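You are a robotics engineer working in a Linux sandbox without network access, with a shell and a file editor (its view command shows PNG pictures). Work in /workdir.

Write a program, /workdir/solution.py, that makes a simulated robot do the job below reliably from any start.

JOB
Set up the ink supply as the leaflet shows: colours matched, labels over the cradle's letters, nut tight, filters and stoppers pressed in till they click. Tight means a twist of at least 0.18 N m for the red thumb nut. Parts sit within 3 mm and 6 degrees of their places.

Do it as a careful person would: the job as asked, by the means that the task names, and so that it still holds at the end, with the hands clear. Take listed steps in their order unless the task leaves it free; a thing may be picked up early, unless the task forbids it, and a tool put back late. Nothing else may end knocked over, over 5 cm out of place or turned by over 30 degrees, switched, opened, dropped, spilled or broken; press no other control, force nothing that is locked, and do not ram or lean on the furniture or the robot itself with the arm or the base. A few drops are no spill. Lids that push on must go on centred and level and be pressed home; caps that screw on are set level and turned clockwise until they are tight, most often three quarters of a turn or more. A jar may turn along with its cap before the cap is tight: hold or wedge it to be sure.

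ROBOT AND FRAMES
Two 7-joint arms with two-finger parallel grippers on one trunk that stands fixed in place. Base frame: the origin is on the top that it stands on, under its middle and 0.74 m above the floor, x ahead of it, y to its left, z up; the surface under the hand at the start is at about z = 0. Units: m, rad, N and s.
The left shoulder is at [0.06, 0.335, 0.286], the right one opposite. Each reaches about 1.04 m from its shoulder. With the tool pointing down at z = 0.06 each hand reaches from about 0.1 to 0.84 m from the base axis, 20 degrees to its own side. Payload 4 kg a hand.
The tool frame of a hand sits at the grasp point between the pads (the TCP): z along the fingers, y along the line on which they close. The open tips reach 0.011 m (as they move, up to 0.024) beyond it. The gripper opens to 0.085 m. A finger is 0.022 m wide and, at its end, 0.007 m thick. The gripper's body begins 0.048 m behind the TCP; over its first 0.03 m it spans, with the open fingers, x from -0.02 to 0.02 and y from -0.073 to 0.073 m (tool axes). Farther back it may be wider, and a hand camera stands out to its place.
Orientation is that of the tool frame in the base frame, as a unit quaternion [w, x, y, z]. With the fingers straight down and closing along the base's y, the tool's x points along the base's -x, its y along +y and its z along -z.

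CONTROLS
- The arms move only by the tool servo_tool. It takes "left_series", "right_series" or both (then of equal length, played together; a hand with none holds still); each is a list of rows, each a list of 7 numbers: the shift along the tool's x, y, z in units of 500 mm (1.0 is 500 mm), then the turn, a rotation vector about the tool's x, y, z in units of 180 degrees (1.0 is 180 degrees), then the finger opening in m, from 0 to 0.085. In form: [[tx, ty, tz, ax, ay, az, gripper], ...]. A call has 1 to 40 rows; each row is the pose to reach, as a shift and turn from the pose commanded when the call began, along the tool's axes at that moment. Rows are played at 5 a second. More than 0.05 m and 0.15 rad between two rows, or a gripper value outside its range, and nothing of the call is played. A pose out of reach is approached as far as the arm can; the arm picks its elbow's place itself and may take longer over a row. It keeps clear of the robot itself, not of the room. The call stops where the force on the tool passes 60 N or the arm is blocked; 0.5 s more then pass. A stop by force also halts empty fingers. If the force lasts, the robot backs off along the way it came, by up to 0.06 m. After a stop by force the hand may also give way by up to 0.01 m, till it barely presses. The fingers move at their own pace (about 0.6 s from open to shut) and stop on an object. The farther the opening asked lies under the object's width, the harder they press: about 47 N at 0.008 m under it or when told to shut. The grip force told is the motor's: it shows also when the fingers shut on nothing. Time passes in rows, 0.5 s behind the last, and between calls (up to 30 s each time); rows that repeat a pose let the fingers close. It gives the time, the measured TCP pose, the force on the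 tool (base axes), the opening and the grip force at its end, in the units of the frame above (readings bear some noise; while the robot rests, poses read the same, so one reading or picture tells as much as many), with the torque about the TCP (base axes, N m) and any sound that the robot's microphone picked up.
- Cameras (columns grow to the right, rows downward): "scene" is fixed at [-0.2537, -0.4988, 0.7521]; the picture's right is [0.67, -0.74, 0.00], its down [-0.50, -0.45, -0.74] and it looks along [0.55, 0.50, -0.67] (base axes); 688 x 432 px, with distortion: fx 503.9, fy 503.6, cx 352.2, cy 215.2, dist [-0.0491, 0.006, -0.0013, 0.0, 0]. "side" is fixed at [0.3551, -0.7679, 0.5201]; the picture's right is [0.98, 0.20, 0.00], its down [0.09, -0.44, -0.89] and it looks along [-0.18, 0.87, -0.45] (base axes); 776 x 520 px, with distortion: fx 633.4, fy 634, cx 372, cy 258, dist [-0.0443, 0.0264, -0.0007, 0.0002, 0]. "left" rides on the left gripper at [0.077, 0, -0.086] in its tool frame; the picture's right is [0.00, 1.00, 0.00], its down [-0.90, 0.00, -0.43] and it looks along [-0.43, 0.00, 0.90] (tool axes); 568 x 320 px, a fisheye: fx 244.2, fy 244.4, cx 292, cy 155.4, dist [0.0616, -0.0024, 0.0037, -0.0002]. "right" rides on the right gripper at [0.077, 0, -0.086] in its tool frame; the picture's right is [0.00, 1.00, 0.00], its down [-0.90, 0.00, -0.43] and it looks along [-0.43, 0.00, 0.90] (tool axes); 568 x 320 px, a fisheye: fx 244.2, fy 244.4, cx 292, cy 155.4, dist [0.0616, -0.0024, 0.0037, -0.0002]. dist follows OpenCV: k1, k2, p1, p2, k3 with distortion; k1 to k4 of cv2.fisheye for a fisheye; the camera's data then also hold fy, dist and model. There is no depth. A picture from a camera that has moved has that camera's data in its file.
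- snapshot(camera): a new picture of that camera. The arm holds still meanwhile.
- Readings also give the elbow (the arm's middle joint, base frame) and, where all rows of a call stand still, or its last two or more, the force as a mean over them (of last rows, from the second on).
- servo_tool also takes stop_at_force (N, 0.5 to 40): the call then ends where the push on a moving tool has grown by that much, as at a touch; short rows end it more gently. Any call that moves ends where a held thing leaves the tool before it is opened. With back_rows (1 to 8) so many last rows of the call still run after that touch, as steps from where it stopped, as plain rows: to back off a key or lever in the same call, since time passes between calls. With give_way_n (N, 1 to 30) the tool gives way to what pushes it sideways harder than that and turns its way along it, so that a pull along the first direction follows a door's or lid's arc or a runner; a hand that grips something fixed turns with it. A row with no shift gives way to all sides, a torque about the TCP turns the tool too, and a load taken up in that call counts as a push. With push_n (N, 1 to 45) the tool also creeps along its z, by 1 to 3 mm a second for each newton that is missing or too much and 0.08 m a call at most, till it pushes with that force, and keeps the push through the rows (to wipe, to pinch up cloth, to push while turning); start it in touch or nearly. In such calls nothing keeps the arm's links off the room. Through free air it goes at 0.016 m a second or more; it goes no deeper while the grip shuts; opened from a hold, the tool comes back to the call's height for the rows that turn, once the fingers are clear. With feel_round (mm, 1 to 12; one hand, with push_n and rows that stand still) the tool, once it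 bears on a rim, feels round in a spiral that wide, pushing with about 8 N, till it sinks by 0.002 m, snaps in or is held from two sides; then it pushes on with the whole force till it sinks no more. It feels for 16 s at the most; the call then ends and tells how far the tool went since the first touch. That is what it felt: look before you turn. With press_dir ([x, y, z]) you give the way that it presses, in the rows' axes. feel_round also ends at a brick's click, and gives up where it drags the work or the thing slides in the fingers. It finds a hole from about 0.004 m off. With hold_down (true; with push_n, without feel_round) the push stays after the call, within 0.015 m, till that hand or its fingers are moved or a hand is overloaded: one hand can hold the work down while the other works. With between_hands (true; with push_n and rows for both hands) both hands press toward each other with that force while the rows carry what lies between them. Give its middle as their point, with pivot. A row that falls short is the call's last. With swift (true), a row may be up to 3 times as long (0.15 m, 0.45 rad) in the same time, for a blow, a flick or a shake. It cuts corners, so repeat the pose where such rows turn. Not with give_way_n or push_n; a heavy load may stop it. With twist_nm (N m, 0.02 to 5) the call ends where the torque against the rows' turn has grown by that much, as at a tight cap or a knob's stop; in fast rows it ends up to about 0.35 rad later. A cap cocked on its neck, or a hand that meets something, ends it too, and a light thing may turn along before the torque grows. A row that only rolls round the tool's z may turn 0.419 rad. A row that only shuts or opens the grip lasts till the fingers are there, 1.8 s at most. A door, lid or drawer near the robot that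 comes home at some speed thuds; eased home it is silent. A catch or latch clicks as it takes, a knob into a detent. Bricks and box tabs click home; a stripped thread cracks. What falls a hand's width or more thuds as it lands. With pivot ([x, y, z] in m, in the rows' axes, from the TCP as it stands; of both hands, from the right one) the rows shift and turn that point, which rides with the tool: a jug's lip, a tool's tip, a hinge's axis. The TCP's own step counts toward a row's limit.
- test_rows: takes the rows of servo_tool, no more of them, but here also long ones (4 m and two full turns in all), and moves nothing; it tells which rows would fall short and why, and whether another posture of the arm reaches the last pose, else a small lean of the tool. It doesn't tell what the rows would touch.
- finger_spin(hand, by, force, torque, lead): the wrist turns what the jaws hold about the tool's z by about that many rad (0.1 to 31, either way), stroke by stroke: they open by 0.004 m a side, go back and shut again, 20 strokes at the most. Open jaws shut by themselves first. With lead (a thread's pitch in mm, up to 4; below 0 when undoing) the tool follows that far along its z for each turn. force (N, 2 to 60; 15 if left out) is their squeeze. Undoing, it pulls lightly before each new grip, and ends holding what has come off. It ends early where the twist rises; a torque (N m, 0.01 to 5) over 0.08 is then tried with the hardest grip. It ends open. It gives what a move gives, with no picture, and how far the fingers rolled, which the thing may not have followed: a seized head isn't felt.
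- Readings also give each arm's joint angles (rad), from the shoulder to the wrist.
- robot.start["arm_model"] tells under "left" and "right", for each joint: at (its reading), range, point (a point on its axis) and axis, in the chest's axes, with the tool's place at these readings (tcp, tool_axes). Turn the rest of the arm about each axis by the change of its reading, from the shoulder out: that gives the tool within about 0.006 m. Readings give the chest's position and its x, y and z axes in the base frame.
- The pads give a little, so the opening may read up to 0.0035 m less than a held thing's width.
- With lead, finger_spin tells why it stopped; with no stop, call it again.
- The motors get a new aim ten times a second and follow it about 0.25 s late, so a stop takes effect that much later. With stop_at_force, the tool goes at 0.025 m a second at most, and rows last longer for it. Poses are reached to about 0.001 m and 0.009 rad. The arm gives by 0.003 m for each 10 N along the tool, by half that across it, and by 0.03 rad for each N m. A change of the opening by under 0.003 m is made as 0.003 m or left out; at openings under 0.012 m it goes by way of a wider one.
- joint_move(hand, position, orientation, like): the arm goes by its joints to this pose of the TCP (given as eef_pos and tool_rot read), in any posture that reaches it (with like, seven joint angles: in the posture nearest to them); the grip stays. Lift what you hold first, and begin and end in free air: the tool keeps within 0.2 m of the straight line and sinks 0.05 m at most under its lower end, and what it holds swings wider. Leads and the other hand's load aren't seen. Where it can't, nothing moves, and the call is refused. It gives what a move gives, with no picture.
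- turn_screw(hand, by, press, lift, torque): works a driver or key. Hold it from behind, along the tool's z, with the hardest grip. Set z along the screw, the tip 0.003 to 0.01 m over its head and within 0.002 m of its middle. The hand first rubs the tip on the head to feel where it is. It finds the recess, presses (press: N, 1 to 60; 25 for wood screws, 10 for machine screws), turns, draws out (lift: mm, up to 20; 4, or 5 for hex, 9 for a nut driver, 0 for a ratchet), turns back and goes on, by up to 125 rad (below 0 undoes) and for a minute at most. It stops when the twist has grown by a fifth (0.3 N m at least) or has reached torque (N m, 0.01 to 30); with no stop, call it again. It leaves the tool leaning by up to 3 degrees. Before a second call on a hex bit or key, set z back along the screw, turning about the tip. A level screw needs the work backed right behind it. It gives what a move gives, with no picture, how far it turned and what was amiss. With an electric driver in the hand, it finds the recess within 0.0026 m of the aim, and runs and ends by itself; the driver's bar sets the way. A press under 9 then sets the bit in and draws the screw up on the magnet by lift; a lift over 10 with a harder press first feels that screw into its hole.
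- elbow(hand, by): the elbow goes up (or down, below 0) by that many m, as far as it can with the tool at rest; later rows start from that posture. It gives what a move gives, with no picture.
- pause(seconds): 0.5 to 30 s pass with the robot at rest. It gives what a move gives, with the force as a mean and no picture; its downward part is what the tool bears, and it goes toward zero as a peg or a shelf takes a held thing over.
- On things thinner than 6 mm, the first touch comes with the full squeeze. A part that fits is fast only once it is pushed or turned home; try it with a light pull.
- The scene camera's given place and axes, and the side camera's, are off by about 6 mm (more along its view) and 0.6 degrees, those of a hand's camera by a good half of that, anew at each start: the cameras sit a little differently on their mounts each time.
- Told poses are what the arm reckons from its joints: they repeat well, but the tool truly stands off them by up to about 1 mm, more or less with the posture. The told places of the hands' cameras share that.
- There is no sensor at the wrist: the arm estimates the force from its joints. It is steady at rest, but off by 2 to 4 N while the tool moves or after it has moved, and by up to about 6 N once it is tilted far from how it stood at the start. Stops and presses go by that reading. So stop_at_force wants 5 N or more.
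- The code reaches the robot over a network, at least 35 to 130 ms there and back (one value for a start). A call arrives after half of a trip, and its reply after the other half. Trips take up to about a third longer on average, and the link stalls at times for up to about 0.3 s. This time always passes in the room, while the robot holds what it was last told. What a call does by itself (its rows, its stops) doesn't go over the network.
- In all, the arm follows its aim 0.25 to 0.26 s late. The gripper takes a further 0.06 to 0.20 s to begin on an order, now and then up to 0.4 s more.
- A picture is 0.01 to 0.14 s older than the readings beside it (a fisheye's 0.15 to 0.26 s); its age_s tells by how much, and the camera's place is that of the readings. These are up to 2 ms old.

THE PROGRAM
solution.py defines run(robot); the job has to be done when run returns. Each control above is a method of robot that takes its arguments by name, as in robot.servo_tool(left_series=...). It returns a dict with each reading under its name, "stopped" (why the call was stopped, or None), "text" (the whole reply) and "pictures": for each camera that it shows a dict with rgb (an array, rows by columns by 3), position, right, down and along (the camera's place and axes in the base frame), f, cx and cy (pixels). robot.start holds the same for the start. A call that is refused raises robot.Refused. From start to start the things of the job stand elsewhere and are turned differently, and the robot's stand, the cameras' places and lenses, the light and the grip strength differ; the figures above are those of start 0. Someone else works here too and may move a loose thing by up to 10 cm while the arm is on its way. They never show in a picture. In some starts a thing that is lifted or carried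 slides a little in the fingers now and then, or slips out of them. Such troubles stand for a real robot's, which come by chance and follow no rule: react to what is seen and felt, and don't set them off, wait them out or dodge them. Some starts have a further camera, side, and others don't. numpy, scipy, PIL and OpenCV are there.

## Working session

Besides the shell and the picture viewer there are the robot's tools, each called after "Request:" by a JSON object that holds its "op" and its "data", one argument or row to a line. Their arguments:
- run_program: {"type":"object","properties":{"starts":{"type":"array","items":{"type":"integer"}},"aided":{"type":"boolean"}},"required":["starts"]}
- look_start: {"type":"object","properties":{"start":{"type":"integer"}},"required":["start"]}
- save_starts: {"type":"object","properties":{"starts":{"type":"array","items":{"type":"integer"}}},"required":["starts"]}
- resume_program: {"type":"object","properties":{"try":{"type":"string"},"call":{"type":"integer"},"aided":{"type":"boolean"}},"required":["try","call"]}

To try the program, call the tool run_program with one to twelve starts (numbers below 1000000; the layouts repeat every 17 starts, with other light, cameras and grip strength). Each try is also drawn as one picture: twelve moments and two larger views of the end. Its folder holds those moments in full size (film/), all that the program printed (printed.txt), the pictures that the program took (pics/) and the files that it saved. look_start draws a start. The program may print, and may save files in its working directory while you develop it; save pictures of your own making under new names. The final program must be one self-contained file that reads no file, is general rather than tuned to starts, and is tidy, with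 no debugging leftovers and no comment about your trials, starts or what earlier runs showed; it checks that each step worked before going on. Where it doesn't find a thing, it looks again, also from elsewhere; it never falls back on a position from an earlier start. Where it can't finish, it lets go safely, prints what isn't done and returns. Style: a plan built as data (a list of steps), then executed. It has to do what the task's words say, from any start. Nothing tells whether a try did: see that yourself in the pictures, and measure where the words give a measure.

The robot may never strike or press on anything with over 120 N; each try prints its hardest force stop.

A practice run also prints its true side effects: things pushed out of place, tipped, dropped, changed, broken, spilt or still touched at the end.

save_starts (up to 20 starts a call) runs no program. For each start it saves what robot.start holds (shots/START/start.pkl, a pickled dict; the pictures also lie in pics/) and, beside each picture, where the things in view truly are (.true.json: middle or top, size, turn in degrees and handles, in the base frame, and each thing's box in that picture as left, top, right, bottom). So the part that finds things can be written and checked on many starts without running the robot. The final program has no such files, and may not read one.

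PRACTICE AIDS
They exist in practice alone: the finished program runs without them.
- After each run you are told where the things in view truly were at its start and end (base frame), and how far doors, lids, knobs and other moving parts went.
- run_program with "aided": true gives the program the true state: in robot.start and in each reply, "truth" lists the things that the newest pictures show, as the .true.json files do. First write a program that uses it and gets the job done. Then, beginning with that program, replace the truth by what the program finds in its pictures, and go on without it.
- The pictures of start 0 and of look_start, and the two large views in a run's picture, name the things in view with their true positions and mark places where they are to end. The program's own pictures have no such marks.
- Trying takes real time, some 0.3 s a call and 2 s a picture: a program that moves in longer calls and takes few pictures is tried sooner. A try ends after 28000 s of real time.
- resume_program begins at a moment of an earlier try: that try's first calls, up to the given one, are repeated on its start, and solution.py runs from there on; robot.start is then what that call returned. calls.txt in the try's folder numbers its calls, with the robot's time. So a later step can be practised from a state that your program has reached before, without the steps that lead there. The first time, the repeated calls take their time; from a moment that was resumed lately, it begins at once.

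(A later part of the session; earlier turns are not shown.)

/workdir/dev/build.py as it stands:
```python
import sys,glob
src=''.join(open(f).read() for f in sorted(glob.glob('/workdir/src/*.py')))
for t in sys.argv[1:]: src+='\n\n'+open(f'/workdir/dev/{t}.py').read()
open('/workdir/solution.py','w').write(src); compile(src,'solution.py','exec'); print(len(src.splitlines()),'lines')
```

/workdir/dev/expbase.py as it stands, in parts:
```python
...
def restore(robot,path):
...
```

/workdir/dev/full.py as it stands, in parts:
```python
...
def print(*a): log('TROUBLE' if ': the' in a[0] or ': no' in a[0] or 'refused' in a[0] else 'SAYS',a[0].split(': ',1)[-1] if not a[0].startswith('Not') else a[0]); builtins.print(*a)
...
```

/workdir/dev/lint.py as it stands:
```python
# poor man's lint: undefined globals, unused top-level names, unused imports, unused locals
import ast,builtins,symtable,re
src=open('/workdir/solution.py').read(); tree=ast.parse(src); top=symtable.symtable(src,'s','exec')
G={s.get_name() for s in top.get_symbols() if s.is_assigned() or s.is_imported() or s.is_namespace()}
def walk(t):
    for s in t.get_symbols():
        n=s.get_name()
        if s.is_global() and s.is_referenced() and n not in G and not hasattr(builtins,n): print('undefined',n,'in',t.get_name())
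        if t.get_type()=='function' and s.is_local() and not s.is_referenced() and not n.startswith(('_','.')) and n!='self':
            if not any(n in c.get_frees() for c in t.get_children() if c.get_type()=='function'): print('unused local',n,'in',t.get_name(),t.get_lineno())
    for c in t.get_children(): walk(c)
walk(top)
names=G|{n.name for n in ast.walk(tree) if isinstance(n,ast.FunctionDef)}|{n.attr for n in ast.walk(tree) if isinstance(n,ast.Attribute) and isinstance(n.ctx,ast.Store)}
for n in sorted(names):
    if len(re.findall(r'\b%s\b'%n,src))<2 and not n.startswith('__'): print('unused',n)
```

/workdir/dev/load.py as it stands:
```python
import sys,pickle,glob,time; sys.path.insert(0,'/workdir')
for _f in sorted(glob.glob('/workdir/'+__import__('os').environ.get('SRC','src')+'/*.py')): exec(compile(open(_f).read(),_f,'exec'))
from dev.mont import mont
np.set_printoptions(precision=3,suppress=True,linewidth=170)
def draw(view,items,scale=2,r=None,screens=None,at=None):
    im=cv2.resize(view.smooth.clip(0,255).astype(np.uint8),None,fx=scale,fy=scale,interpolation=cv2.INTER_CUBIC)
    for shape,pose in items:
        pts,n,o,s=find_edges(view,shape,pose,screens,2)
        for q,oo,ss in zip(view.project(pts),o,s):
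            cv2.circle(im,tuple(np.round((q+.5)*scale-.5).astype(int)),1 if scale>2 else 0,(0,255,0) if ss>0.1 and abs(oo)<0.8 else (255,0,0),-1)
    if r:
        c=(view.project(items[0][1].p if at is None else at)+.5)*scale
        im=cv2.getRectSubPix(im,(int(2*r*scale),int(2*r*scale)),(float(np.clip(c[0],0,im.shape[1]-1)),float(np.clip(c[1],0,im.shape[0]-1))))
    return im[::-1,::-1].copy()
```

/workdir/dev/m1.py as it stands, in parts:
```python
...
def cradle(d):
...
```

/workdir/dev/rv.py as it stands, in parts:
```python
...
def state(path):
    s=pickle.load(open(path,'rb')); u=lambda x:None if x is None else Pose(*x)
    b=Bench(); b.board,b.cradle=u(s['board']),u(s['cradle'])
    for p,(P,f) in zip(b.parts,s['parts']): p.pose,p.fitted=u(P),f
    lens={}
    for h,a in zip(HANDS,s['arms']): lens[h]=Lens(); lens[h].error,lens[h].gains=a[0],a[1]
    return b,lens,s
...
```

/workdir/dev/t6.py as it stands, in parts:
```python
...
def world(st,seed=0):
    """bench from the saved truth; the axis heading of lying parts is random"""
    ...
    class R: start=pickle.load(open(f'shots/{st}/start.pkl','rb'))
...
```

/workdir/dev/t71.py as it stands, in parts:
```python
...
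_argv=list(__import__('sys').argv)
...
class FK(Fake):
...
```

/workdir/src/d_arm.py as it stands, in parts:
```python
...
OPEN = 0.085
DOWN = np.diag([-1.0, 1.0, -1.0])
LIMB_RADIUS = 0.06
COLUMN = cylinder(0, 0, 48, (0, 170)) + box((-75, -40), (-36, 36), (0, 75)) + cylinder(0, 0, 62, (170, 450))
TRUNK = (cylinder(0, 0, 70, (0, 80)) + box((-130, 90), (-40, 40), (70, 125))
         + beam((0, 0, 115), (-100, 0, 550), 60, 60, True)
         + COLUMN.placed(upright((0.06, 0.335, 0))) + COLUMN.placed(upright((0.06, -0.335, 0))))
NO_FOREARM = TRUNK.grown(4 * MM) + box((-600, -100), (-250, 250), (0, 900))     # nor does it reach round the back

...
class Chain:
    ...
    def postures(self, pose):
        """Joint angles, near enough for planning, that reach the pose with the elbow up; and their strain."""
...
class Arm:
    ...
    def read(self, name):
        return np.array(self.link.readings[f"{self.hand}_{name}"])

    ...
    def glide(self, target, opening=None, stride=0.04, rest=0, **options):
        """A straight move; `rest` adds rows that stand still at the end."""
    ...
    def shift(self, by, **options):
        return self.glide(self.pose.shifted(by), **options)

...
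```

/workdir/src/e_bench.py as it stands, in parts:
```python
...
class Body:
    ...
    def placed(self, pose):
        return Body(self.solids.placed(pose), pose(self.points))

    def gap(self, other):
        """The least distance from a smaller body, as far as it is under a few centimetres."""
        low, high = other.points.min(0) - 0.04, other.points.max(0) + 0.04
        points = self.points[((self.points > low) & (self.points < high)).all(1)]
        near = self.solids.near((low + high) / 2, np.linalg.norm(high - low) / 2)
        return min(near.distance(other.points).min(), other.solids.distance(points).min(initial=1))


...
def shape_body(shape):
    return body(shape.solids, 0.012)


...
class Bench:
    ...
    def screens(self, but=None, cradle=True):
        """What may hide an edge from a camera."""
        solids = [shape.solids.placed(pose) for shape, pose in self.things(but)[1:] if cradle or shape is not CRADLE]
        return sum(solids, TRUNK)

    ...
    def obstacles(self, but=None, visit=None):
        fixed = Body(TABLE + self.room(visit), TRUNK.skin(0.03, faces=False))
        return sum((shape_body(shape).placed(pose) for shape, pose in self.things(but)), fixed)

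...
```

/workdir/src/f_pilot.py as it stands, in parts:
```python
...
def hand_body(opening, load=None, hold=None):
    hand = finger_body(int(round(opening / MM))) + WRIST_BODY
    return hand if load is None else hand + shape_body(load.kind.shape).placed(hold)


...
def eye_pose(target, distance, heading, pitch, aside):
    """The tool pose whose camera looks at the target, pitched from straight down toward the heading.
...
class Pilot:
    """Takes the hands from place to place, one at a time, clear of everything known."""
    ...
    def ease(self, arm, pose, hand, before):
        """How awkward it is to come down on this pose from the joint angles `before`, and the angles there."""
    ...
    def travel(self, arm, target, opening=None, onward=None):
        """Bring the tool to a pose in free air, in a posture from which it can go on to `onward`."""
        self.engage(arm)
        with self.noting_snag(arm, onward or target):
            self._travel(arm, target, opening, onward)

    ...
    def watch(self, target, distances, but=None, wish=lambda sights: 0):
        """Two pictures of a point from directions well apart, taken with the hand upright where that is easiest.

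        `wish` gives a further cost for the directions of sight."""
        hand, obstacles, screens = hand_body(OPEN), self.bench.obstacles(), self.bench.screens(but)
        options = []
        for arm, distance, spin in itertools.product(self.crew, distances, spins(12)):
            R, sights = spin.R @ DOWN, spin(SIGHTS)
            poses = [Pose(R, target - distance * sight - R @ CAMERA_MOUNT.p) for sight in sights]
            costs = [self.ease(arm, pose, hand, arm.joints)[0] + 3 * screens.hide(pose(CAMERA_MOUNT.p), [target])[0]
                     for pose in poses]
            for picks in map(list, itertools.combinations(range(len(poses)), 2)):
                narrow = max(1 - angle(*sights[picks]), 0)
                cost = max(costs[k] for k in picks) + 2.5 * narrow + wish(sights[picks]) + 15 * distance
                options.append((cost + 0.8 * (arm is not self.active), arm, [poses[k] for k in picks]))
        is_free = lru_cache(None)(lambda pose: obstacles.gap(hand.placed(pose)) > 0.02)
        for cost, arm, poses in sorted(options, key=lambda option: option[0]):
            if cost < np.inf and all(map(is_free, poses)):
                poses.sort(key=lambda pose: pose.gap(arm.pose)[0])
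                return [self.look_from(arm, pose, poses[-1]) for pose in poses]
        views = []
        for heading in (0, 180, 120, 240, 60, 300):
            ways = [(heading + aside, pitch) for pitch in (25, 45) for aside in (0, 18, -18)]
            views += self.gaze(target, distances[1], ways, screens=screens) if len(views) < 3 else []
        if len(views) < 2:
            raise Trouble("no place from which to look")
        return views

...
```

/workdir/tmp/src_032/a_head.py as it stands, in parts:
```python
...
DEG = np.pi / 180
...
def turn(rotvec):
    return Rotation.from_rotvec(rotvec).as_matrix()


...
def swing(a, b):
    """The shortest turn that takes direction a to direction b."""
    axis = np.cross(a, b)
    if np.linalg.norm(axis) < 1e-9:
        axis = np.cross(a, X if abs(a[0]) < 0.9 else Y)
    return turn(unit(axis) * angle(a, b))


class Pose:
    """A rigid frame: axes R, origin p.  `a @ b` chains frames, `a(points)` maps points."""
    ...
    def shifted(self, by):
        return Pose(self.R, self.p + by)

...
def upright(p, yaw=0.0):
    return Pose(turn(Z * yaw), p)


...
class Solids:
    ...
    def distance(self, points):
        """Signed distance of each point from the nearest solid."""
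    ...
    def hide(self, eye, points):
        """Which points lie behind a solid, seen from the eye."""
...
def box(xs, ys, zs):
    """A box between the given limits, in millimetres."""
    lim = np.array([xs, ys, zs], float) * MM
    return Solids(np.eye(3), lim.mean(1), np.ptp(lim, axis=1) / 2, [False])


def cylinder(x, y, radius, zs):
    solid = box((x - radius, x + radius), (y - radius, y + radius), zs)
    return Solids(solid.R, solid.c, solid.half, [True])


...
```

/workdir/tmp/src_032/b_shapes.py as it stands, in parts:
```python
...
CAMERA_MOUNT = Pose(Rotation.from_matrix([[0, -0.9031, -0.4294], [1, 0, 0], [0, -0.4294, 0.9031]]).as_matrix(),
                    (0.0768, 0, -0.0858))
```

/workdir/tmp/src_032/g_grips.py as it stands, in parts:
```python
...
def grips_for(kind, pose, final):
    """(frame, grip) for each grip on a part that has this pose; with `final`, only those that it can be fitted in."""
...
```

```bash
cd /workdir; cat > dev/t80.py <<'EOF'
import sys; A=list(sys.argv); sys.argv=['x','0']
exec(open('/workdir/dev/t71.py').read().split("if _argv[1]")[0])
exec(open('/workdir/dev/rv.py').read().split('\n',1)[1])
b,lens,s=state('runs/'+A[1]); R=FK(0,globals()); pil=Pilot(R,b); pil.crew=[pil.arms[k] for k in s['crew']]
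p=b.parts[int(A[2])]; t=p.middle; obstacles=b.obstacles(); screens=b.screens(p); print(b.board.p,b.cradle.p,t)
for d in (0.19,0.25):
 for h in range(0,360,30):
  row=''
  for pitch in (10,25,45,60):
    pose=eye_pose(t,d,h*DEG,pitch*DEG,0.18); hand=hand_body(OPEN)
    row+=' | gap %4.0f hid %d '%(obstacles.gap(hand.placed(pose))*1000,screens.hide(pose(CAMERA_MOUNT.p),[t])[0])+' '.join('%5.1f/%2d'%(pil.ease(a,pose,hand,a.joints)[0],len(a.chain.postures(pose)[0])) for a in pil.arms)
  print(d,'%3d'%h,row)
EOF
export OMP_NUM_THREADS=1; python3 dev/t80.py 032_start88/s_p13.pkl 12
```

```text
[ 0.365 -0.15   0.   ] [ 0.45  -0.116  0.009] [ 0.112 -0.33   0.007]
0.19   0  | gap  -56 hid 1   inf/ 0   inf/ 0 | gap  -57 hid 1   inf/ 0   inf/ 0 | gap  -57 hid 1   inf/ 0   inf/ 0 | gap  -37 hid 1   inf/ 0   inf/ 0
0.19  30  | gap  -60 hid 1   inf/ 0   inf/ 0 | gap  -56 hid 1   inf/ 0   inf/ 0 | gap  -59 hid 1   inf/ 0   inf/ 0 | gap  -33 hid 1   inf/ 0   inf/ 0
0.19  60  | gap  -47 hid 1   inf/ 0   inf/ 0 | gap  -56 hid 1   inf/ 0   inf/ 0 | gap  -47 hid 1   inf/ 0   inf/ 0 | gap  -44 hid 1   inf/ 0   inf/ 0
0.19  90  | gap  -58 hid 1   inf/ 0   inf/ 0 | gap  -59 hid 0   inf/ 0   inf/ 0 | gap  -42 hid 0   inf/ 0   inf/ 0 | gap  -19 hid 0   inf/ 0   2.3/59
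0.19 120  | gap  -55 hid 0   inf/ 0   inf/ 0 | gap  -51 hid 0   inf/ 0   inf/ 0 | gap  -24 hid 0   inf/ 0   inf/ 0 | gap    8 hid 0   inf/ 0   1.6/53
0.19 150  | gap  -52 hid 0   inf/ 0   inf/ 0 | gap  -50 hid 0   inf/ 0   inf/ 0 | gap  -12 hid 0   inf/ 0   inf/ 0 | gap   30 hid 0   inf/ 0   1.2/48
0.19 180  | gap  -57 hid 0   inf/ 0   inf/ 0 | gap  -57 hid 0   inf/ 0   inf/ 0 | gap   -3 hid 0   inf/ 0   inf/ 0 | gap   46 hid 0   inf/ 0   1.1/59
0.19 210  | gap  -55 hid 0   inf/ 0   inf/ 0 | gap  -58 hid 0   inf/ 0   inf/ 0 | gap   -8 hid 0   0.6/62   inf/ 0 | gap   36 hid 0   0.5/60   1.2/48
0.19 240  | gap  -61 hid 0   inf/ 0   inf/ 0 | gap  -49 hid 0   inf/ 0   inf/ 0 | gap  -20 hid 0   0.6/46   inf/ 0 | gap   16 hid 0   0.5/50   1.6/53
0.19 270  | gap  -52 hid 1   inf/ 0   inf/ 0 | gap  -58 hid 0   inf/ 0   inf/ 0 | gap  -33 hid 0   0.6/44   inf/ 0 | gap   -9 hid 0   0.5/41   2.3/39
0.19 300  | gap  -46 hid 1   inf/ 0   inf/ 0 | gap  -61 hid 1   inf/ 0   inf/ 0 | gap  -46 hid 1   0.4/38   inf/ 0 | gap  -36 hid 1   inf/ 0   inf/ 0
0.19 330  | gap  -60 hid 1   inf/ 0   inf/ 0 | gap  -60 hid 1   inf/ 0   inf/ 0 | gap  -50 hid 1   inf/ 0   inf/ 0 | gap  -36 hid 1   inf/ 0   inf/ 0
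0.25   0  | gap  -57 hid 1   inf/ 0   inf/ 0 | gap  -60 hid 1   inf/ 0   inf/ 0 | gap  -56 hid 1   inf/ 0   inf/ 0 | gap   -5 hid 1   inf/ 0   3.6/28
0.25  30  | gap  -58 hid 1   inf/ 0   inf/ 0 | gap  -58 hid 1   inf/ 0   inf/ 0 | gap  -61 hid 1   inf/ 0   inf/ 0 | gap   -4 hid 1   inf/ 0   2.1/39
0.25  60  | gap  -45 hid 1   inf/ 0   inf/ 0 | gap  -61 hid 1   inf/ 0   inf/ 0 | gap  -34 hid 1   inf/ 0   inf/ 0 | gap    8 hid 1   inf/ 0   1.5/57
0.25  90  | gap  -51 hid 1   inf/ 0   inf/ 0 | gap  -53 hid 0   inf/ 0   inf/ 0 | gap   -8 hid 0   inf/ 0   2.7/55 | gap   33 hid 0   inf/ 0   1.0/57
0.25 120  | gap  -60 hid 0   inf/ 0   inf/ 0 | gap  -37 hid 0   inf/ 0   inf/ 0 | gap   13 hid 0   inf/ 0   2.0/45 | gap   50 hid 0   inf/ 0   0.6/53
0.25 150  | gap  -61 hid 0   inf/ 0   inf/ 0 | gap  -51 hid 0   inf/ 0   inf/ 0 | gap   30 hid 0   inf/ 0   1.7/57 | gap   81 hid 0   inf/ 0   0.5/47
0.25 180  | gap  -60 hid 0   inf/ 0   inf/ 0 | gap  -45 hid 0   inf/ 0   inf/ 0 | gap   39 hid 0   inf/ 0   1.5/61 | gap   89 hid 0   inf/ 0   0.4/59
0.25 210  | gap  -58 hid 0   inf/ 0   inf/ 0 | gap  -50 hid 0   inf/ 0   inf/ 0 | gap   34 hid 0   0.6/62   1.6/57 | gap   66 hid 0   0.5/62   0.5/48
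0.25 240  | gap  -56 hid 0   inf/ 0   inf/ 0 | gap  -41 hid 0   inf/ 0   inf/ 0 | gap   20 hid 0   0.6/50   2.0/41 | gap   68 hid 0   0.5/62   0.6/51
0.25 270  | gap  -51 hid 1   inf/ 0   inf/ 0 | gap  -47 hid 0   inf/ 0   inf/ 0 | gap   -0 hid 0   0.6/47   2.7/37 | gap   26 hid 0   0.8/45   1.0/39
0.25 300  | gap  -53 hid 1   inf/ 0   inf/ 0 | gap  -59 hid 1   inf/ 0   inf/ 0 | gap  -25 hid 1   0.4/36   inf/ 0 | gap  -28 hid 1   inf/ 0   inf/ 0
0.25 330  | gap  -56 hid 1   inf/ 0   inf/ 0 | gap  -59 hid 1   inf/ 0   inf/ 0 | gap  -52 hid 1   inf/ 0   inf/ 0 | gap   -3 hid 1   inf/ 0   inf/ 0
```

```bash
cd /workdir; sed -i 's/for pitch in (25, 45) for aside in (0, 18, -18)/for pitch in (25, 45, 60) for aside in (0, 20, -20)/' src/f_pilot.py; export OMP_NUM_THREADS=1; time python3 dev/t73.py 032_start88/s_p13.pkl 12; time python3 dev/t73.py 032_start88/s_p13.pkl 12 "(114,-329,7.1)" "(0,1,0)";  time python3 dev/t73.py 032_start88/s_p13.pkl 12 "(114,-329,7.1)" "(1,0.1,0)"; python3 - <<'EOF'
import pickle
P=pickle.load(open('/workdir/runs/032_start88/log.pkl','rb'))
for p in P[::-1]:
    T=p['truth']; T=T if isinstance(T,list) else T['things']
    t=[t for t in T if 'yellow stopper' in t['name']]
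    if t: print(p['n'],t); break
EOF
```

```text
yellow stopper [ 0.114 -0.329  0.009] [0.612 0.29  0.736] 2
yelS:[plan no way of moving t][plan no way of moving t][plan no way of moving t][plan no way of moving t][plan no way of moving t][plan no way of moving t][plan no way of moving t][plan no way of moving t][plan no way of moving t]
yellow stopper [ 0.114 -0.329  0.009] [0.612 0.29  0.736] 2
yelS:[plan no way of moving t][plan no way of moving t][plan no way of moving t][plan no way of moving t][plan no way of moving t][plan no way of moving t][plan no way of moving t][plan no way of moving t][plan no way of moving t]
yellow stopper [ 0.114 -0.329  0.009] [0.612 0.29  0.736] 2
yelS:[plan no way of moving t][plan no way of moving t][plan no way of moving t][plan no way of moving t][plan no way of moving t][plan no way of moving t][plan no way of moving t][plan no way of moving t][plan no way of moving t]
1057 [{'name': 'yellow stopper', 'centre': [0.114, -0.328, 0.007], 'size': [0.014, 0.014, 0.019], 'yaw': -142.0, 'tilt': 91, 'foot_top_z': [-0.003, 0.017]}]
real	0m35.674s
user	0m35.265s
sys	0m0.272s

real	0m36.378s
user	0m35.832s
sys	0m0.176s

real	0m36.664s
user	0m36.205s
sys	0m0.171s
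```

```bash
cd /workdir; cat > dev/t81.py <<'EOF'
import sys; A=list(sys.argv); sys.argv=['x','0']
exec(open('/workdir/dev/t71.py').read().split("if _argv[1]")[0])
exec(open('/workdir/dev/rv.py').read().split('\n',1)[1])
b,lens,s=state('runs/'+A[1]); R=FK(0,globals()); pil=Pilot(R,b); pil.crew=[pil.arms[k] for k in s['crew']]
p=b.parts[int(A[2])]
if len(A)>3: p.pose=Pose(swing(p.pose.R[:,2],np.array(eval(A[4]),float))@p.pose.R,np.array(eval(A[3]))/1000)
obstacles,own=b.obstacles(p,p.pose.p),shape_body(p.kind.shape).placed(p.pose); out=[]
for start,grip in grips_for(p.kind,p.pose,False):
    tool=start@grip.tool
    g=[obstacles.gap(hand_body(grip.width).placed(tool))]
    if g[0]<-.006: continue
    g+=[obstacles.gap(hand_body(grip.opening).placed(tool.shifted(l*Z))) for l in (0,.015,.035,.06)]
    out.append((min(g),g,tool.R[:,2],tool.R[:,0],[len(a.chain.postures(tool)[0]) for a in pil.arms],tool,grip))
out.sort(key=lambda o:-o[0])
for o in out[:12]: print(np.array(o[1])*1000,o[2],o[3],o[4],[pil.ease(a,o[5],hand_body(o[6].width),a.joints)[0] for a in pil.arms])
print('reachable')
for o in [o for o in out if sum(o[4])][:12]: print(np.array(o[1])*1000,o[2],o[3],o[4],[pil.ease(a,o[5],hand_body(o[6].width),a.joints)[0] for a in pil.arms])
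EOF
export OMP_NUM_THREADS=1; python3 dev/t81.py 032_start88/s_p13.pkl 12 "(116,-327,7.1)" "(0.79,0.61,0)"
```

```text
[-4.008 -3.212 -2.043 -2.043 -2.043] [-0.637 -0.086 -0.766] [ 0.759  0.102 -0.643] [56, 63] [np.float64(1.2896839705807825), np.float64(2.530196743080463)]
[-4.008 -3.477 -2.998 -2.998 -2.998] [-0.637 -0.086 -0.766] [ 0.759  0.102 -0.643] [56, 63] [np.float64(1.2896839705807825), np.float64(2.530196743080463)]
[-4.815 -2.734 -2.734 -2.734 -2.734] [-0.781 -0.105 -0.616] [-0.61  -0.082  0.788] [60, 54] [np.float64(1.4811765666736112), np.float64(1.2125316078591175)]
[-4.815 -3.749 -3.749 -3.749 -3.749] [-0.781 -0.105 -0.616] [-0.61  -0.082  0.788] [60, 54] [np.float64(1.4811765666736112), np.float64(1.2125316078591175)]
[-4.822 -4.459 -4.055 -4.055 -4.055] [-0.727 -0.304 -0.616] [-0.568 -0.237  0.788] [62, 49] [np.float64(0.25013698547698326), np.float64(1.1984523241707534)]
[-4.822 -4.659 -4.294 -4.294 -4.294] [-0.727 -0.304 -0.616] [-0.568 -0.237  0.788] [62, 49] [np.float64(0.25013698547698326), np.float64(1.1984523241707534)]
[-4.871 -4.476 -1.425 -1.425 -1.425] [-0.781 -0.105 -0.616] [-0.61  -0.082  0.788] [60, 54] [np.float64(1.5071527076692353), np.float64(1.1785871391651672)]
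[-4.871 -4.689 -2.418 -2.418 -2.418] [-0.781 -0.105 -0.616] [-0.61  -0.082  0.788] [60, 54] [np.float64(1.5071527076692353), np.float64(1.1785871391651672)]
[-4.998 -4.547 -3.116 -3.116 -3.116] [-0.593 -0.248 -0.766] [ 0.707  0.295 -0.643] [60, 55] [np.float64(0.5784597153398097), np.float64(2.50367800612454)]
[-4.998 -4.795 -3.309 -3.309 -3.309] [-0.593 -0.248 -0.766] [ 0.707  0.295 -0.643] [60, 55] [np.float64(0.5784597153398097), np.float64(2.50367800612454)]
[-5.033 -4.541 -0.541 -0.541 -0.541] [-0.637 -0.086 -0.766] [ 0.759  0.102 -0.643] [56, 63] [np.float64(1.3015778532555637), np.float64(2.47505092913167)]
[-5.033 -4.806 -1.472 -1.472 -1.472] [-0.637 -0.086 -0.766] [ 0.759  0.102 -0.643] [56, 63] [np.float64(1.3015778532555637), np.float64(2.47505092913167)]
reachable
[-4.008 -3.212 -2.043 -2.043 -2.043] [-0.637 -0.086 -0.766] [ 0.759  0.102 -0.643] [56, 63] [np.float64(1.2896839705807825), np.float64(2.530196743080463)]
[-4.008 -3.477 -2.998 -2.998 -2.998] [-0.637 -0.086 -0.766] [ 0.759  0.102 -0.643] [56, 63] [np.float64(1.2896839705807825), np.float64(2.530196743080463)]
[-4.815 -2.734 -2.734 -2.734 -2.734] [-0.781 -0.105 -0.616] [-0.61  -0.082  0.788] [60, 54] [np.float64(1.4811765666736112), np.float64(1.2125316078591175)]
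[-4.815 -3.749 -3.749 -3.749 -3.749] [-0.781 -0.105 -0.616] [-0.61  -0.082  0.788] [60, 54] [np.float64(1.4811765666736112), np.float64(1.2125316078591175)]
[-4.822 -4.459 -4.055 -4.055 -4.055] [-0.727 -0.304 -0.616] [-0.568 -0.237  0.788] [62, 49] [np.float64(0.25013698547698326), np.float64(1.1984523241707534)]
[-4.822 -4.659 -4.294 -4.294 -4.294] [-0.727 -0.304 -0.616] [-0.568 -0.237  0.788] [62, 49] [np.float64(0.25013698547698326), np.float64(1.1984523241707534)]
[-4.871 -4.476 -1.425 -1.425 -1.425] [-0.781 -0.105 -0.616] [-0.61  -0.082  0.788] [60, 54] [np.float64(1.5071527076692353), np.float64(1.1785871391651672)]
[-4.871 -4.689 -2.418 -2.418 -2.418] [-0.781 -0.105 -0.616] [-0.61  -0.082  0.788] [60, 54] [np.float64(1.5071527076692353), np.float64(1.1785871391651672)]
[-4.998 -4.547 -3.116 -3.116 -3.116] [-0.593 -0.248 -0.766] [ 0.707  0.295 -0.643] [60, 55] [np.float64(0.5784597153398097), np.float64(2.50367800612454)]
[-4.998 -4.795 -3.309 -3.309 -3.309] [-0.593 -0.248 -0.766] [ 0.707  0.295 -0.643] [60, 55] [np.float64(0.5784597153398097), np.float64(2.50367800612454)]
[-5.033 -4.541 -0.541 -0.541 -0.541] [-0.637 -0.086 -0.766] [ 0.759  0.102 -0.643] [56, 63] [np.float64(1.3015778532555637), np.float64(2.47505092913167)]
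[-5.033 -4.806 -1.472 -1.472 -1.472] [-0.637 -0.086 -0.766] [ 0.759  0.102 -0.643] [56, 63] [np.float64(1.3015778532555637), np.float64(2.47505092913167)]
```

```bash
cd /workdir; export OMP_NUM_THREADS=1; (time timeout 550 python3 dev/t79.py 032_start88 0.02 > tmp/cov88.txt) 2>&1 | grep real & (timeout 550 python3 dev/t79.py 032_start86 0.02 > tmp/cov86.txt); wait; cat tmp/cov88.txt tmp/cov86.txt
```

```text
real	9m10.008s
032_start88 [ 0.365 -0.15   0.   ] y from 0.35 to -0.69 2
 0.56 ............gg..gggggggggggggg.g..ggg.gg.............
 0.54 .....................g...............................
 0.52 ...................gggggg.g..........................
 0.50 ..................     ggg               ............
 0.48 ......... ........           ..... .. ... ...........
 0.46      .............            .... ..  ..g...........
 0.44      .............            ...................    
 0.42      .............           ....................    
 0.40      ...............gg       ............ .......    
032_start86 [ 0.365 -0.351  0.   ] y from 0.15 to -0.89 2
 0.57 ............gg..ggg.g..ggg...g.g..ggg.gg.............
 0.55 .....................................................
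 0.53 ...................................................g.
 0.51 ..........................               ...........g
 0.49 ......... ........................ .. ... .........gg
 0.47      ............................. ..  ..............
 0.45      ............................................    
 0.43      ............................................    
 0.41      .................................... .......    
 0.39      ............... ....................g.......    
 0.37      ..............     g........................    
 0.35      ..............          g..........  .......    
 0.33      ..............           . ........ ........    
 0.31      ....g........            . ........ g.......    
 0.29      .............            .......... ........    
```

```bash
cd /workdir; cat dev/exp11.py; cat > dev/exp12.py <<'EOF'
def _run(robot):
    F=restore(robot,'/workdir/runs/032_start88/s_p13.pkl'); pil=F.pilot
    for arm in pil.arms[::-1]:
        R=turn(Y*40*DEG)@DOWN@turn(Z*np.pi)
        log('z',R[:,2],'x',R[:,0])
        tool=Pose(R,(0.19,-0.335,0.07))
        try:
            pil.travel(arm,tool,0.0,tool.shifted(-0.05*X))
            for k in range(7):
                r=arm.shift(-0.01*X,stride=0.002,stop_at_force=7,rest=2)
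                log('gap',COLUMN.placed(upright((0.06,-0.335,0))).distance(arm.pose(hand_body(0.0).points)).min()*1000,r['text'][-300:].replace('\n',' | '))
                if r['stopped']: break
            arm.glide(tool)
        except Trouble as e: log('TROUBLE',e)
EOF
python3 dev/build.py trace expbase full dbg exp12
```

```text
_run=resumed('/workdir/runs/025_start20/s_p7.pkl')
2438 lines
```

Request:
{"op": "resume_program", "data": {
  "try": "032_start88",
  "call": 1073,
  "aided": true
}}

```text
start 88: the program ran to its end; ended at 2857 s after 14 calls; force stops 0; side effects: none; picture: runs/033_start88/film.png
truly, at the start (base frame, m): ink tank cradle middle [0.449, -0.117, 0.068], turned 80.0 degrees; cyan ink tank middle [0.401, 0.155, 0.057], turned 85.0 degrees; magenta ink tank middle [0.31, 0.071, 0.057], turned 136.0 degrees; yellow ink tank middle [0.448, 0.042, 0.057], turned -132.0 degrees; black ink tank middle [0.31, 0.005, 0.057], turned 81.0 degrees; clamp bar middle [0.475, -0.36, 0.023], turned -90.0 degrees; cyan stopper middle [0.201, -0.336, 0.007], turned 27.0 degrees; air filter middle [0.319, -0.128, 0.017], turned 162.0 degrees; magenta stopper middle [0.285, -0.486, 0.007], turned 29.0 degrees; air filter middle [0.437, -0.3, 0.017], turned 96.0 degrees; yellow stopper middle [0.242, -0.428, 0.016], turned 142.0 degrees; air filter middle [0.378, -0.367, 0.017], turned -52.0 degrees; black stopper middle [0.224, -0.505, 0.007], turned -120.0 degrees; air filter middle [0.384, -0.432, 0.017], turned 171.0 degrees; red thumb nut middle [0.355, -0.174, 0.017], turned 46.0 degrees; ink supply leaflet middle [0.634, -0.157, 0.133], turned -91.0 degrees
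truly, at the end (base frame, m): ink tank cradle middle [0.45, -0.117, 0.068], turned 81.0 degrees; cyan ink tank middle [0.439, -0.188, 0.069], turned 81.0 degrees; magenta ink tank middle [0.445, -0.151, 0.069], turned 81.0 degrees; yellow ink tank middle [0.455, -0.083, 0.069], turned 81.0 degrees; black ink tank middle [0.462, -0.046, 0.069], turned 81.0 degrees; clamp bar middle [0.45, -0.116, 0.111], turned -100.0 degrees; cyan stopper middle [0.454, -0.19, 0.121], turned -39.0 degrees; air filter middle [0.447, -0.043, 0.122], turned -166.0 degrees; magenta stopper middle [0.443, -0.274, 0.016], turned -13.0 degrees; air filter middle [0.057, -0.141, 0.008], turned 20.0 degrees; yellow stopper middle [0.329, -0.148, 0.016], turned -120.0 degrees; air filter middle [0.44, -0.081, 0.122], turned 148.0 degrees; black stopper middle [0.478, -0.048, 0.12], turned -49.0 degrees; air filter middle [0.43, -0.148, 0.122], turned -178.0 degrees; red thumb nut middle [0.45, -0.117, 0.124], turned -17.0 degrees; yellow t-shirt middle [0.321, -0.781, 0.038], its own corners (two of the hem, then the upper outer ends) [[0.225, -0.813, 0.007], [0.317, -0.816, 0.005], [0.39, -0.853, 0.008], [0.287, -0.686, 0.005]], the middle of its top edge [0.416, -0.741, 0.015], 23% lying open
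```

```bash
cd /workdir; cut -c1-330 runs/033_start88/log.txt; diff -rq src tmp/src_032
```

```text
[1073 0] z [-0.64  0.   -0.77] x [ 0.77  0.   -0.64]
[1074 2832]    servo r  p [ 459.6 -151.8  189.3] F [ 0. -1. -2.] w 0.0   
[1075 2834]    joint r  p [ 189.4 -335.4  250.7] F [1. 0. 1.] w 0.0 q [-0.    0.22  0.02  2.07  0.01  1.54  0.02]  
[1076 2836]    servo r  p [ 190.1 -335.    70.3] F [-2. -1. -2.] w 0.0   
[1077 2838]    servo r {'stop_at_force': 7} p [ 179.6 -335.    70. ] F [ 1. -1. -1.] w 0.0   
[1077 2838] gap 47.64779803295763 ht_gripper_force: 28.8 | right_joint angles: [-0.002, 0.67, 0.021, 2.286, 0.005, 0.887, 0.017] | right_elbow: [0.3219, -0.336, 0.6151] | right joints allow a turn about the tool's z of: [4.887, -4.887] | chest position: [0.0001, 0.0001, 0.2856] | chest axes: [[1.0, 0.0, 0.0], [0.0, 1.0, 0.0], [0
[1078 2841]    servo r {'stop_at_force': 7} p [ 170.2 -335.1   70.1] F [-1. -2. -1.] w 0.0   
[1078 2841] gap 38.24783938180029 t_gripper_force: 28.9 | right_joint angles: [-0.002, 0.665, 0.021, 2.316, 0.007, 0.864, 0.017] | right_elbow: [0.3201, -0.336, 0.6172] | right joints allow a turn about the tool's z of: [4.887, -4.887] | chest position: [0.0001, 0.0001, 0.2856] | chest axes: [[1.0, 0.0, 0.0], [0.0, 1.0, 0.0], [0
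[1079 2843]    servo r {'stop_at_force': 7} p [ 159.8 -335.2   69.6] F [-0. -2. -0.] w 0.0   
[1079 2843] gap 27.8481018489411 ht_gripper_force: 29.1 | right_joint angles: [-0.003, 0.661, 0.021, 2.349, 0.007, 0.833, 0.017] | right_elbow: [0.319, -0.3361, 0.618] | right joints allow a turn about the tool's z of: [5.061, -4.887] | chest position: [0.0001, 0.0001, 0.2856] | chest axes: [[1.0, 0.0, 0.0], [0.0, 1.0, 0.0], [0.
[1080 2845]    servo r {'stop_at_force': 7} p [ 149.9 -334.7   70.1] F [-1.  0.  0.] w 0.0   
[1080 2845] gap 17.94815117960448 _gripper_force: 28.7 | right_joint angles: [-0.002, 0.656, 0.021, 2.381, 0.007, 0.806, 0.017] | right_elbow: [0.3171, -0.3362, 0.6189] | right joints allow a turn about the tool's z of: [4.887, -5.061] | chest position: [0.0001, 0.0001, 0.2856] | chest axes: [[1.0, 0.0, 0.0], [0.0, 1.0, 0.0], [0
[1081 2847]    servo r {'stop_at_force': 7} p [ 143.2 -335.3   69.7] F [-1.  2. -0.] w 0.0   
[1081 2847] gap 11.248957054060634 _gripper_force: 29.5 | right_joint angles: [-0.003, 0.654, 0.021, 2.403, 0.009, 0.785, 0.017] | right_elbow: [0.3171, -0.3362, 0.6189] | right joints allow a turn about the tool's z of: [0.175, -0.175] | chest position: [0.0001, 0.0001, 0.2856] | chest axes: [[1.0, 0.0, 0.0], [0.0, 1.0, 0.0], [
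[1082 2848]    servo r {'stop_at_force': 7} p [ 143.1 -335.3   69.7] F [-1.  2. -0.] w 0.0   
[1082 2848] gap 11.14869329074713 d out of reach, approached as far as the arm can: row 2 (row 2: the arm would meet the robot's body; short by 0.003 m and 0.0 rad) | right joints allow a turn about the tool's z of: [0.175, -0.175] | chest position: [0.0001, 0.0001, 0.2856] | chest axes: [[1.0, 0.0, 0.0], [0.0, 1.0, 0.0], [0.0, 
[1083 2850]    servo r {'stop_at_force': 7} p [ 143.1 -335.3   69.7] F [-1.  2. -0.] w 0.0   
[1083 2850] gap 11.14869329074713 d out of reach, approached as far as the arm can: row 2 (row 2: the arm would meet the robot's body; short by 0.003 m and 0.0 rad) | right joints allow a turn about the tool's z of: [0.175, -0.175] | chest position: [0.0001, 0.0001, 0.2856] | chest axes: [[1.0, 0.0, 0.0], [0.0, 1.0, 0.0], [0.0, 
[1084 2851]    servo r  p [ 190.3 -334.1   70.2] F [ 0. -2.  1.] w 0.0   
[1084 2851] z [-0.64  0.   -0.77] x [ 0.77  0.   -0.64]
[1085 2852]    servo r  p [ 189.4 -335.1  190.8] F [-1.  0. -1.] w 0.0   
[1086 2856]    joint r  p [ 200.  -720.3  300.5] F [-2.  1. -2.] w 0.0 q [-0.97  0.27  0.34  1.57 -0.09  1.31  0.79]  
[1087 2857]    servo r  p [ 199.8 -719.5  300.3] F [-1.  2. -1.] w 0.0   
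[1087 2857] ROUTE from [200.1 719.6 300. ] z[-0.  0. -1.] yaw 31.0 [-1.    0.26  0.3   1.58 -0.08  1.31  0.77] to [ 190. -335.   70.] z[-0.64  0.   -0.77] yaw 0.0 gaps 1.0 0.04367261956650533 0.04367261956650533
[1087 2857] 0 [] []
[1087 2857] TROUBLE no clear way for the left arm
[1087 2857] real time 2611
Files src/d_arm.py and tmp/src_032/d_arm.py differ
Files src/e_bench.py and tmp/src_032/e_bench.py differ
Files src/f_pilot.py and tmp/src_032/f_pilot.py differ
Files src/h_finder.py and tmp/src_032/h_finder.py differ
Files src/i_fitter.py and tmp/src_032/i_fitter.py differ
```

```bash
cd /workdir; cat > tmp/p2.py <<'EOF'
from dev.sub import sub
sub('d_arm.py','''COLUMN = cylinder(0, 0, 48, (0, 170)) + box((-75, -40), (-36, 36), (0, 75)) + cylinder(0, 0, 62, (170, 450))
''','','''         + COLUMN.placed(upright((0.06, 0.335, 0))) + COLUMN.placed(upright((0.06, -0.335, 0))))
''','''         + cylinder(60, 335, 60, (0, 450)) + cylinder(60, -335, 60, (0, 450)))
''')
EOF
PYTHONPATH=. python3 tmp/p2.py; python3 dev/build.py && python3 dev/lint.py | grep -v "unused local"; awk 'length>120{print FILENAME": "FNR}' src/*.py; export OMP_NUM_THREADS=1; (timeout 500 python3 dev/t71.py 5 0 3 6 9 12 15 > tmp/k1.txt 2>&1 &  timeout 500 python3 dev/t71.py 5 1 4 7 10 13 16 > tmp/k2.txt 2>&1; wait); cat tmp/k1.txt tmp/k2.txt
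```

```text
2294 lines
0 blaT:r0/0 cyaT:r1/15 yelT:r1/0 magT:r1/15 cla:r0/0 thu:r0/0 fil:l3/50 fil:l4/50 fil:l5/90>l3/50 fil:l12/90>l8/33 blaS:l6/50>l3/41 cyaS:l6/90>l3/41 yelS:l0/0 magS:l9/83>l4/50 58s sim 635
3 blaT:r0/0 cyaT:r0/0 yelT:r1/0 magT:r1/0 cla:r0/0 thu:l0/0 fil:l2/50 fil:l4/50 fil:r2/41 fil:r6/90>l2/41 blaS:r3/33 cyaS:r5/41 yelS:r9/130>r4/41 magS:r6/50>r4/33 39s sim 717
6 blaT:r0/0 cyaT:r1/15 yelT:r1/0 magT:r1/15 cla:r0/0 thu:r0/0 fil:r8/90>r2/41 fil:l4/50 fil:r5/90>l3/41 fil:l3/50 blaS:r3/33 cyaS:r7/130>r3/41 yelS:l4/41 magS:l7/50>l4/41 49s sim 665
9 blaT:r1/0 cyaT:r1/0 yelT:r1/0 magT:r1/15 cla:r0/0 thu:r0/0 fil:r2/17 fil:r7/116>r2/50 fil:r6/90>r2/41 fil:r3/50 blaS:r4/41 cyaS:r9/71>r2/41 yelS:r4/41 magS:r7/90>r2/41 48s sim 603
12 blaT:r0/0 cyaT:l3/30 yelT:l1/0 magT:l4/15 cla:l0/0 thu:l0/0 fil:l1/0 fil:r6/50 fil:r11/90>r9/41 fil:r6/90>r3/33 blaS:l8/75>l3/41 cyaS:l6/90>l3/41 yelS:l6/90>l3/41 magS:l3/41 65s sim 677
15 blaT:r0/0 cyaT:r0/0 yelT:r0/0 magT:r0/0 cla:r0/0 thu:r0/0 fil:l6/90>r3/50 fil:r7/90>r2/33 fil:r6/90>r3/41 fil:r5/90>r2/33 blaS:r4/41 cyaS:r10/77>r2/41 yelS:r8/90>r3/41 magS:r8/90>r2/41 68s sim 718
1 blaT:r3/0 cyaT:r3/68>r1/15 yelT:r2/0 magT:r3/15 cla:r2/0 thu:r1/0 fil:r5/41 fil:r8/33 fil:r10/90>r8/33 fil:r9/33 blaS:r3/41 cyaS:r3/41 yelS:r4/41 magS:r7/83>r3/41 52s sim 586
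4 blaT:r0/0 cyaT:l1/15 yelT:r2/15 magT:r1/0 cla:r1/0 thu:r0/0 fil:l1/17 fil:l0/0 fil:l6/90>l3/33 fil:l5/90>l2/50 blaS:l4/33 cyaS:l3/41 yelS:l3/41 magS:l2/41 30s sim 545
7 blaT:r1/15 cyaT:r2/30 yelT:r2/15 magT:r2/15 cla:r2/14 thu:r2/0 fil:r6/90>r3/41 fil:r9/90>r7/33 fil:r6/90>r4/50 fil:r11/90>r8/33 blaS:r2/41 cyaS:r7/90>r2/41 yelS:r8/90>r3/41 magS:r2/41 64s sim 668
10 blaT:l0/0 cyaT:l0/0 yelT:l1/0 magT:l1/15 cla:r0/0 thu:r0/0 fil:[plan no way of moving t][plan no way of moving t][plan no way of moving t][plan no way of moving t][plan no way of moving t][plan no way of moving t][plan no way of moving t][plan no way of moving t][plan no way of moving t] fil:r5/90>r2/41 fil:r5/90>r2/41 fil:r5/90>r2/41 blaS:r6/33 cyaS:r4/41 yelS:r7/50>l5/41 magS:l4/41 90s sim 672
13 blaT:r1/15 cyaT:l1/0 yelT:l1/0 magT:l2/15 cla:r2/0 thu:l1/0 fil:r6/114>r2/50 fil:r2/41 fil:l6/90>r3/41 fil:r3/50 blaS:r4/41 cyaS:l13/90>l8/33 yelS:r14/130>r7/33 magS:r16/71>l9/33 81s sim 736
16 blaT:r1/0 cyaT:r2/30 yelT:r2/0 magT:r2/15 cla:r1/14 thu:r1/0 fil:r2/50 fil:r3/50 fil:r5/90>r3/50 fil:r7/90>r4/50 blaS:r6/90>r3/41 cyaS:r20/140>r12/140>r3/41 yelS:r8/76>r3/41 magS:r8/90>r3/41 70s sim 671
```

```bash
cd /workdir; sed -n 1,40p dev/t6.py | cut -c1-220; python3 - <<'EOF'
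import sys; sys.argv=['x','0']
exec(open('/workdir/dev/t6.py').read().split("if __name__")[0])
b=world(10,5); print(b.board.p,b.cradle.p,b.cradle.yaw/DEG)
for p in b.parts: print(p.name,p.pose.p,p.pose.R[:,2])
EOF
```

```text
exec(open('/workdir/dev/load.py').read())
BC={k:c for c,ks in (((.265,.05),(0,4,5,12)),((.365,-.35),(1,7,16)),((.365,-.25),(2,)),((.365,-.15),(3,6,8,9,10,14,15)),((.365,-.05),(11,)),((.315,-.1),(13,))) for k in ks}
def world(st,seed=0):
    """bench from the saved truth; the axis heading of lying parts is random"""
    b=Bench(); rng=np.random.default_rng(st+100*seed); txt=open('truth_all.txt').read().split('-- ')[1:][st].split('\n')[1:]
    free=lambda k,c:next(p for p in b.parts if p.kind is k and p.pose is None and p.colour==c)
    for l in txt:
        if not l.strip() or 'box' in l: continue
        w=l.split(); name=' '.join(w[:-5]); x,y,z,yaw,tilt=map(float,w[-5:])
        if name=='clamp bar': b.board=upright((x-.11,y+.21,0)); free(BAR,'white').pose=upright((x,y,z),yaw*DEG)
        elif name=='ink tank cradle': b.cradle=upright((x,y,.009),yaw*DEG)
        elif 'nut' in name: free(NUT,'red').pose=upright((x,y,z))
        elif 'ink tank' in name:
            R=turn(Z*yaw*DEG) if tilt<5 else turn(-X*tilt*DEG)@turn(Z*((np.pi if st==1 else 0) if st in(1,8,12) else np.pi/2))
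            free(TANK,w[0]).pose=Pose(R,(x,y,z))@Pose(None,(0,0,-.006))
        elif 'filter' in name or 'stopper' in name:
            k=FILTER if 'filter' in name else STOPPER
            h=(yaw+90*rng.choice([-1,1]))*DEG if seed<2 else rng.uniform(0,7)
            if tilt not in (0,91,180):
                rack=BOARD.solids[1:2].placed(upright((*BC[st],0))); h=min(np.arange(0,360,90)*DEG,key=lambda a:rack.distance([(x+.005*np.cos(a),y+.005*np.sin(a),.015)])[0])+(np.pi if tilt>90 else 0)+rng.uniform(-.3,.3)
            R=turn(Z*h)@turn(Y*(tilt if tilt!=91 else 90)*DEG); P=Pose(R,(x,y,z))@Pose(None,(0,0,.0005 if k is FILTER else .0035))
            if tilt==91: P.p[2]=(0.009 if z>.012 else 0)+k.radius
            free(k,'cream' if k is FILTER else w[0]).pose=P
    return b
if __name__=='__main__':
  seed=int(sys.argv[1])
  for st in map(int,sys.argv[2:]):
    class R: start=pickle.load(open(f'shots/{st}/start.pkl','rb'))
    b=world(st,seed); pil=Pilot(R,b); out=[]; t=time.time()
    if st in(1,7,16): pil.crew=pil.arms[1:]
    for p in b.parts:
        s=p.name[:3]+{TANK:'T',STOPPER:'S'}.get(p.kind,'')+':'
        for k in range(4):
            try: T=Planner(pil,b,p).plan()
            except Trouble: s+='NONE'; break
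            pil.active=T.arm; p.pose=T.goal
            s+='%s%.0f/%.0f'%(T.arm.hand[0],T.cost,angle(T.grip.tool.R[:,2],-Z)/DEG)
            if T.final: break
            s+='>'; s+='H'*(p.kind in PLUGS and not lies(T.goal)); p.pose=T.goal if s[-1]=='H' else Pose(T.goal.R,(*T.goal.p[:2],.009+p.kind.height(T.goal.R)))
        p.pose=b.place_of(p); p.fitted=True; out.append(s)
[ 0.365 -0.15   0.   ] [ 0.365 -0.15   0.009] -89.99999999999999
black tank [0.335 0.027 0.051] [0. 0. 1.]
cyan tank [0.391 0.142 0.051] [0. 0. 1.]
yellow tank [0.472 0.04  0.051] [0. 0. 1.]
magenta tank [0.305 0.11  0.051] [0. 0. 1.]
clamp bar [ 0.475 -0.36   0.023] [0. 0. 1.]
thumb nut [ 0.472 -0.154  0.017] [0. 0. 1.]
filter of the black tank [ 0.366 -0.313  0.017] [-0.65 -0.76  0.  ]
filter of the cyan tank [ 0.39  -0.415  0.017] [-1.     0.003  0.   ]
filter of the yellow tank [ 0.436 -0.398  0.017] [0.124 0.992 0.   ]
filter of the magenta tank [ 0.44  -0.29   0.017] [-0.973  0.233  0.   ]
black stopper [ 0.293 -0.495  0.007] [0.999 0.046 0.   ]
cyan stopper [ 0.24  -0.339  0.016] [0.997 0.077 0.   ]
yellow stopper [ 0.199 -0.435  0.007] [ 0.992 -0.125  0.   ]
magenta stopper [ 0.264 -0.478  0.007] [0.36  0.933 0.   ]
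```

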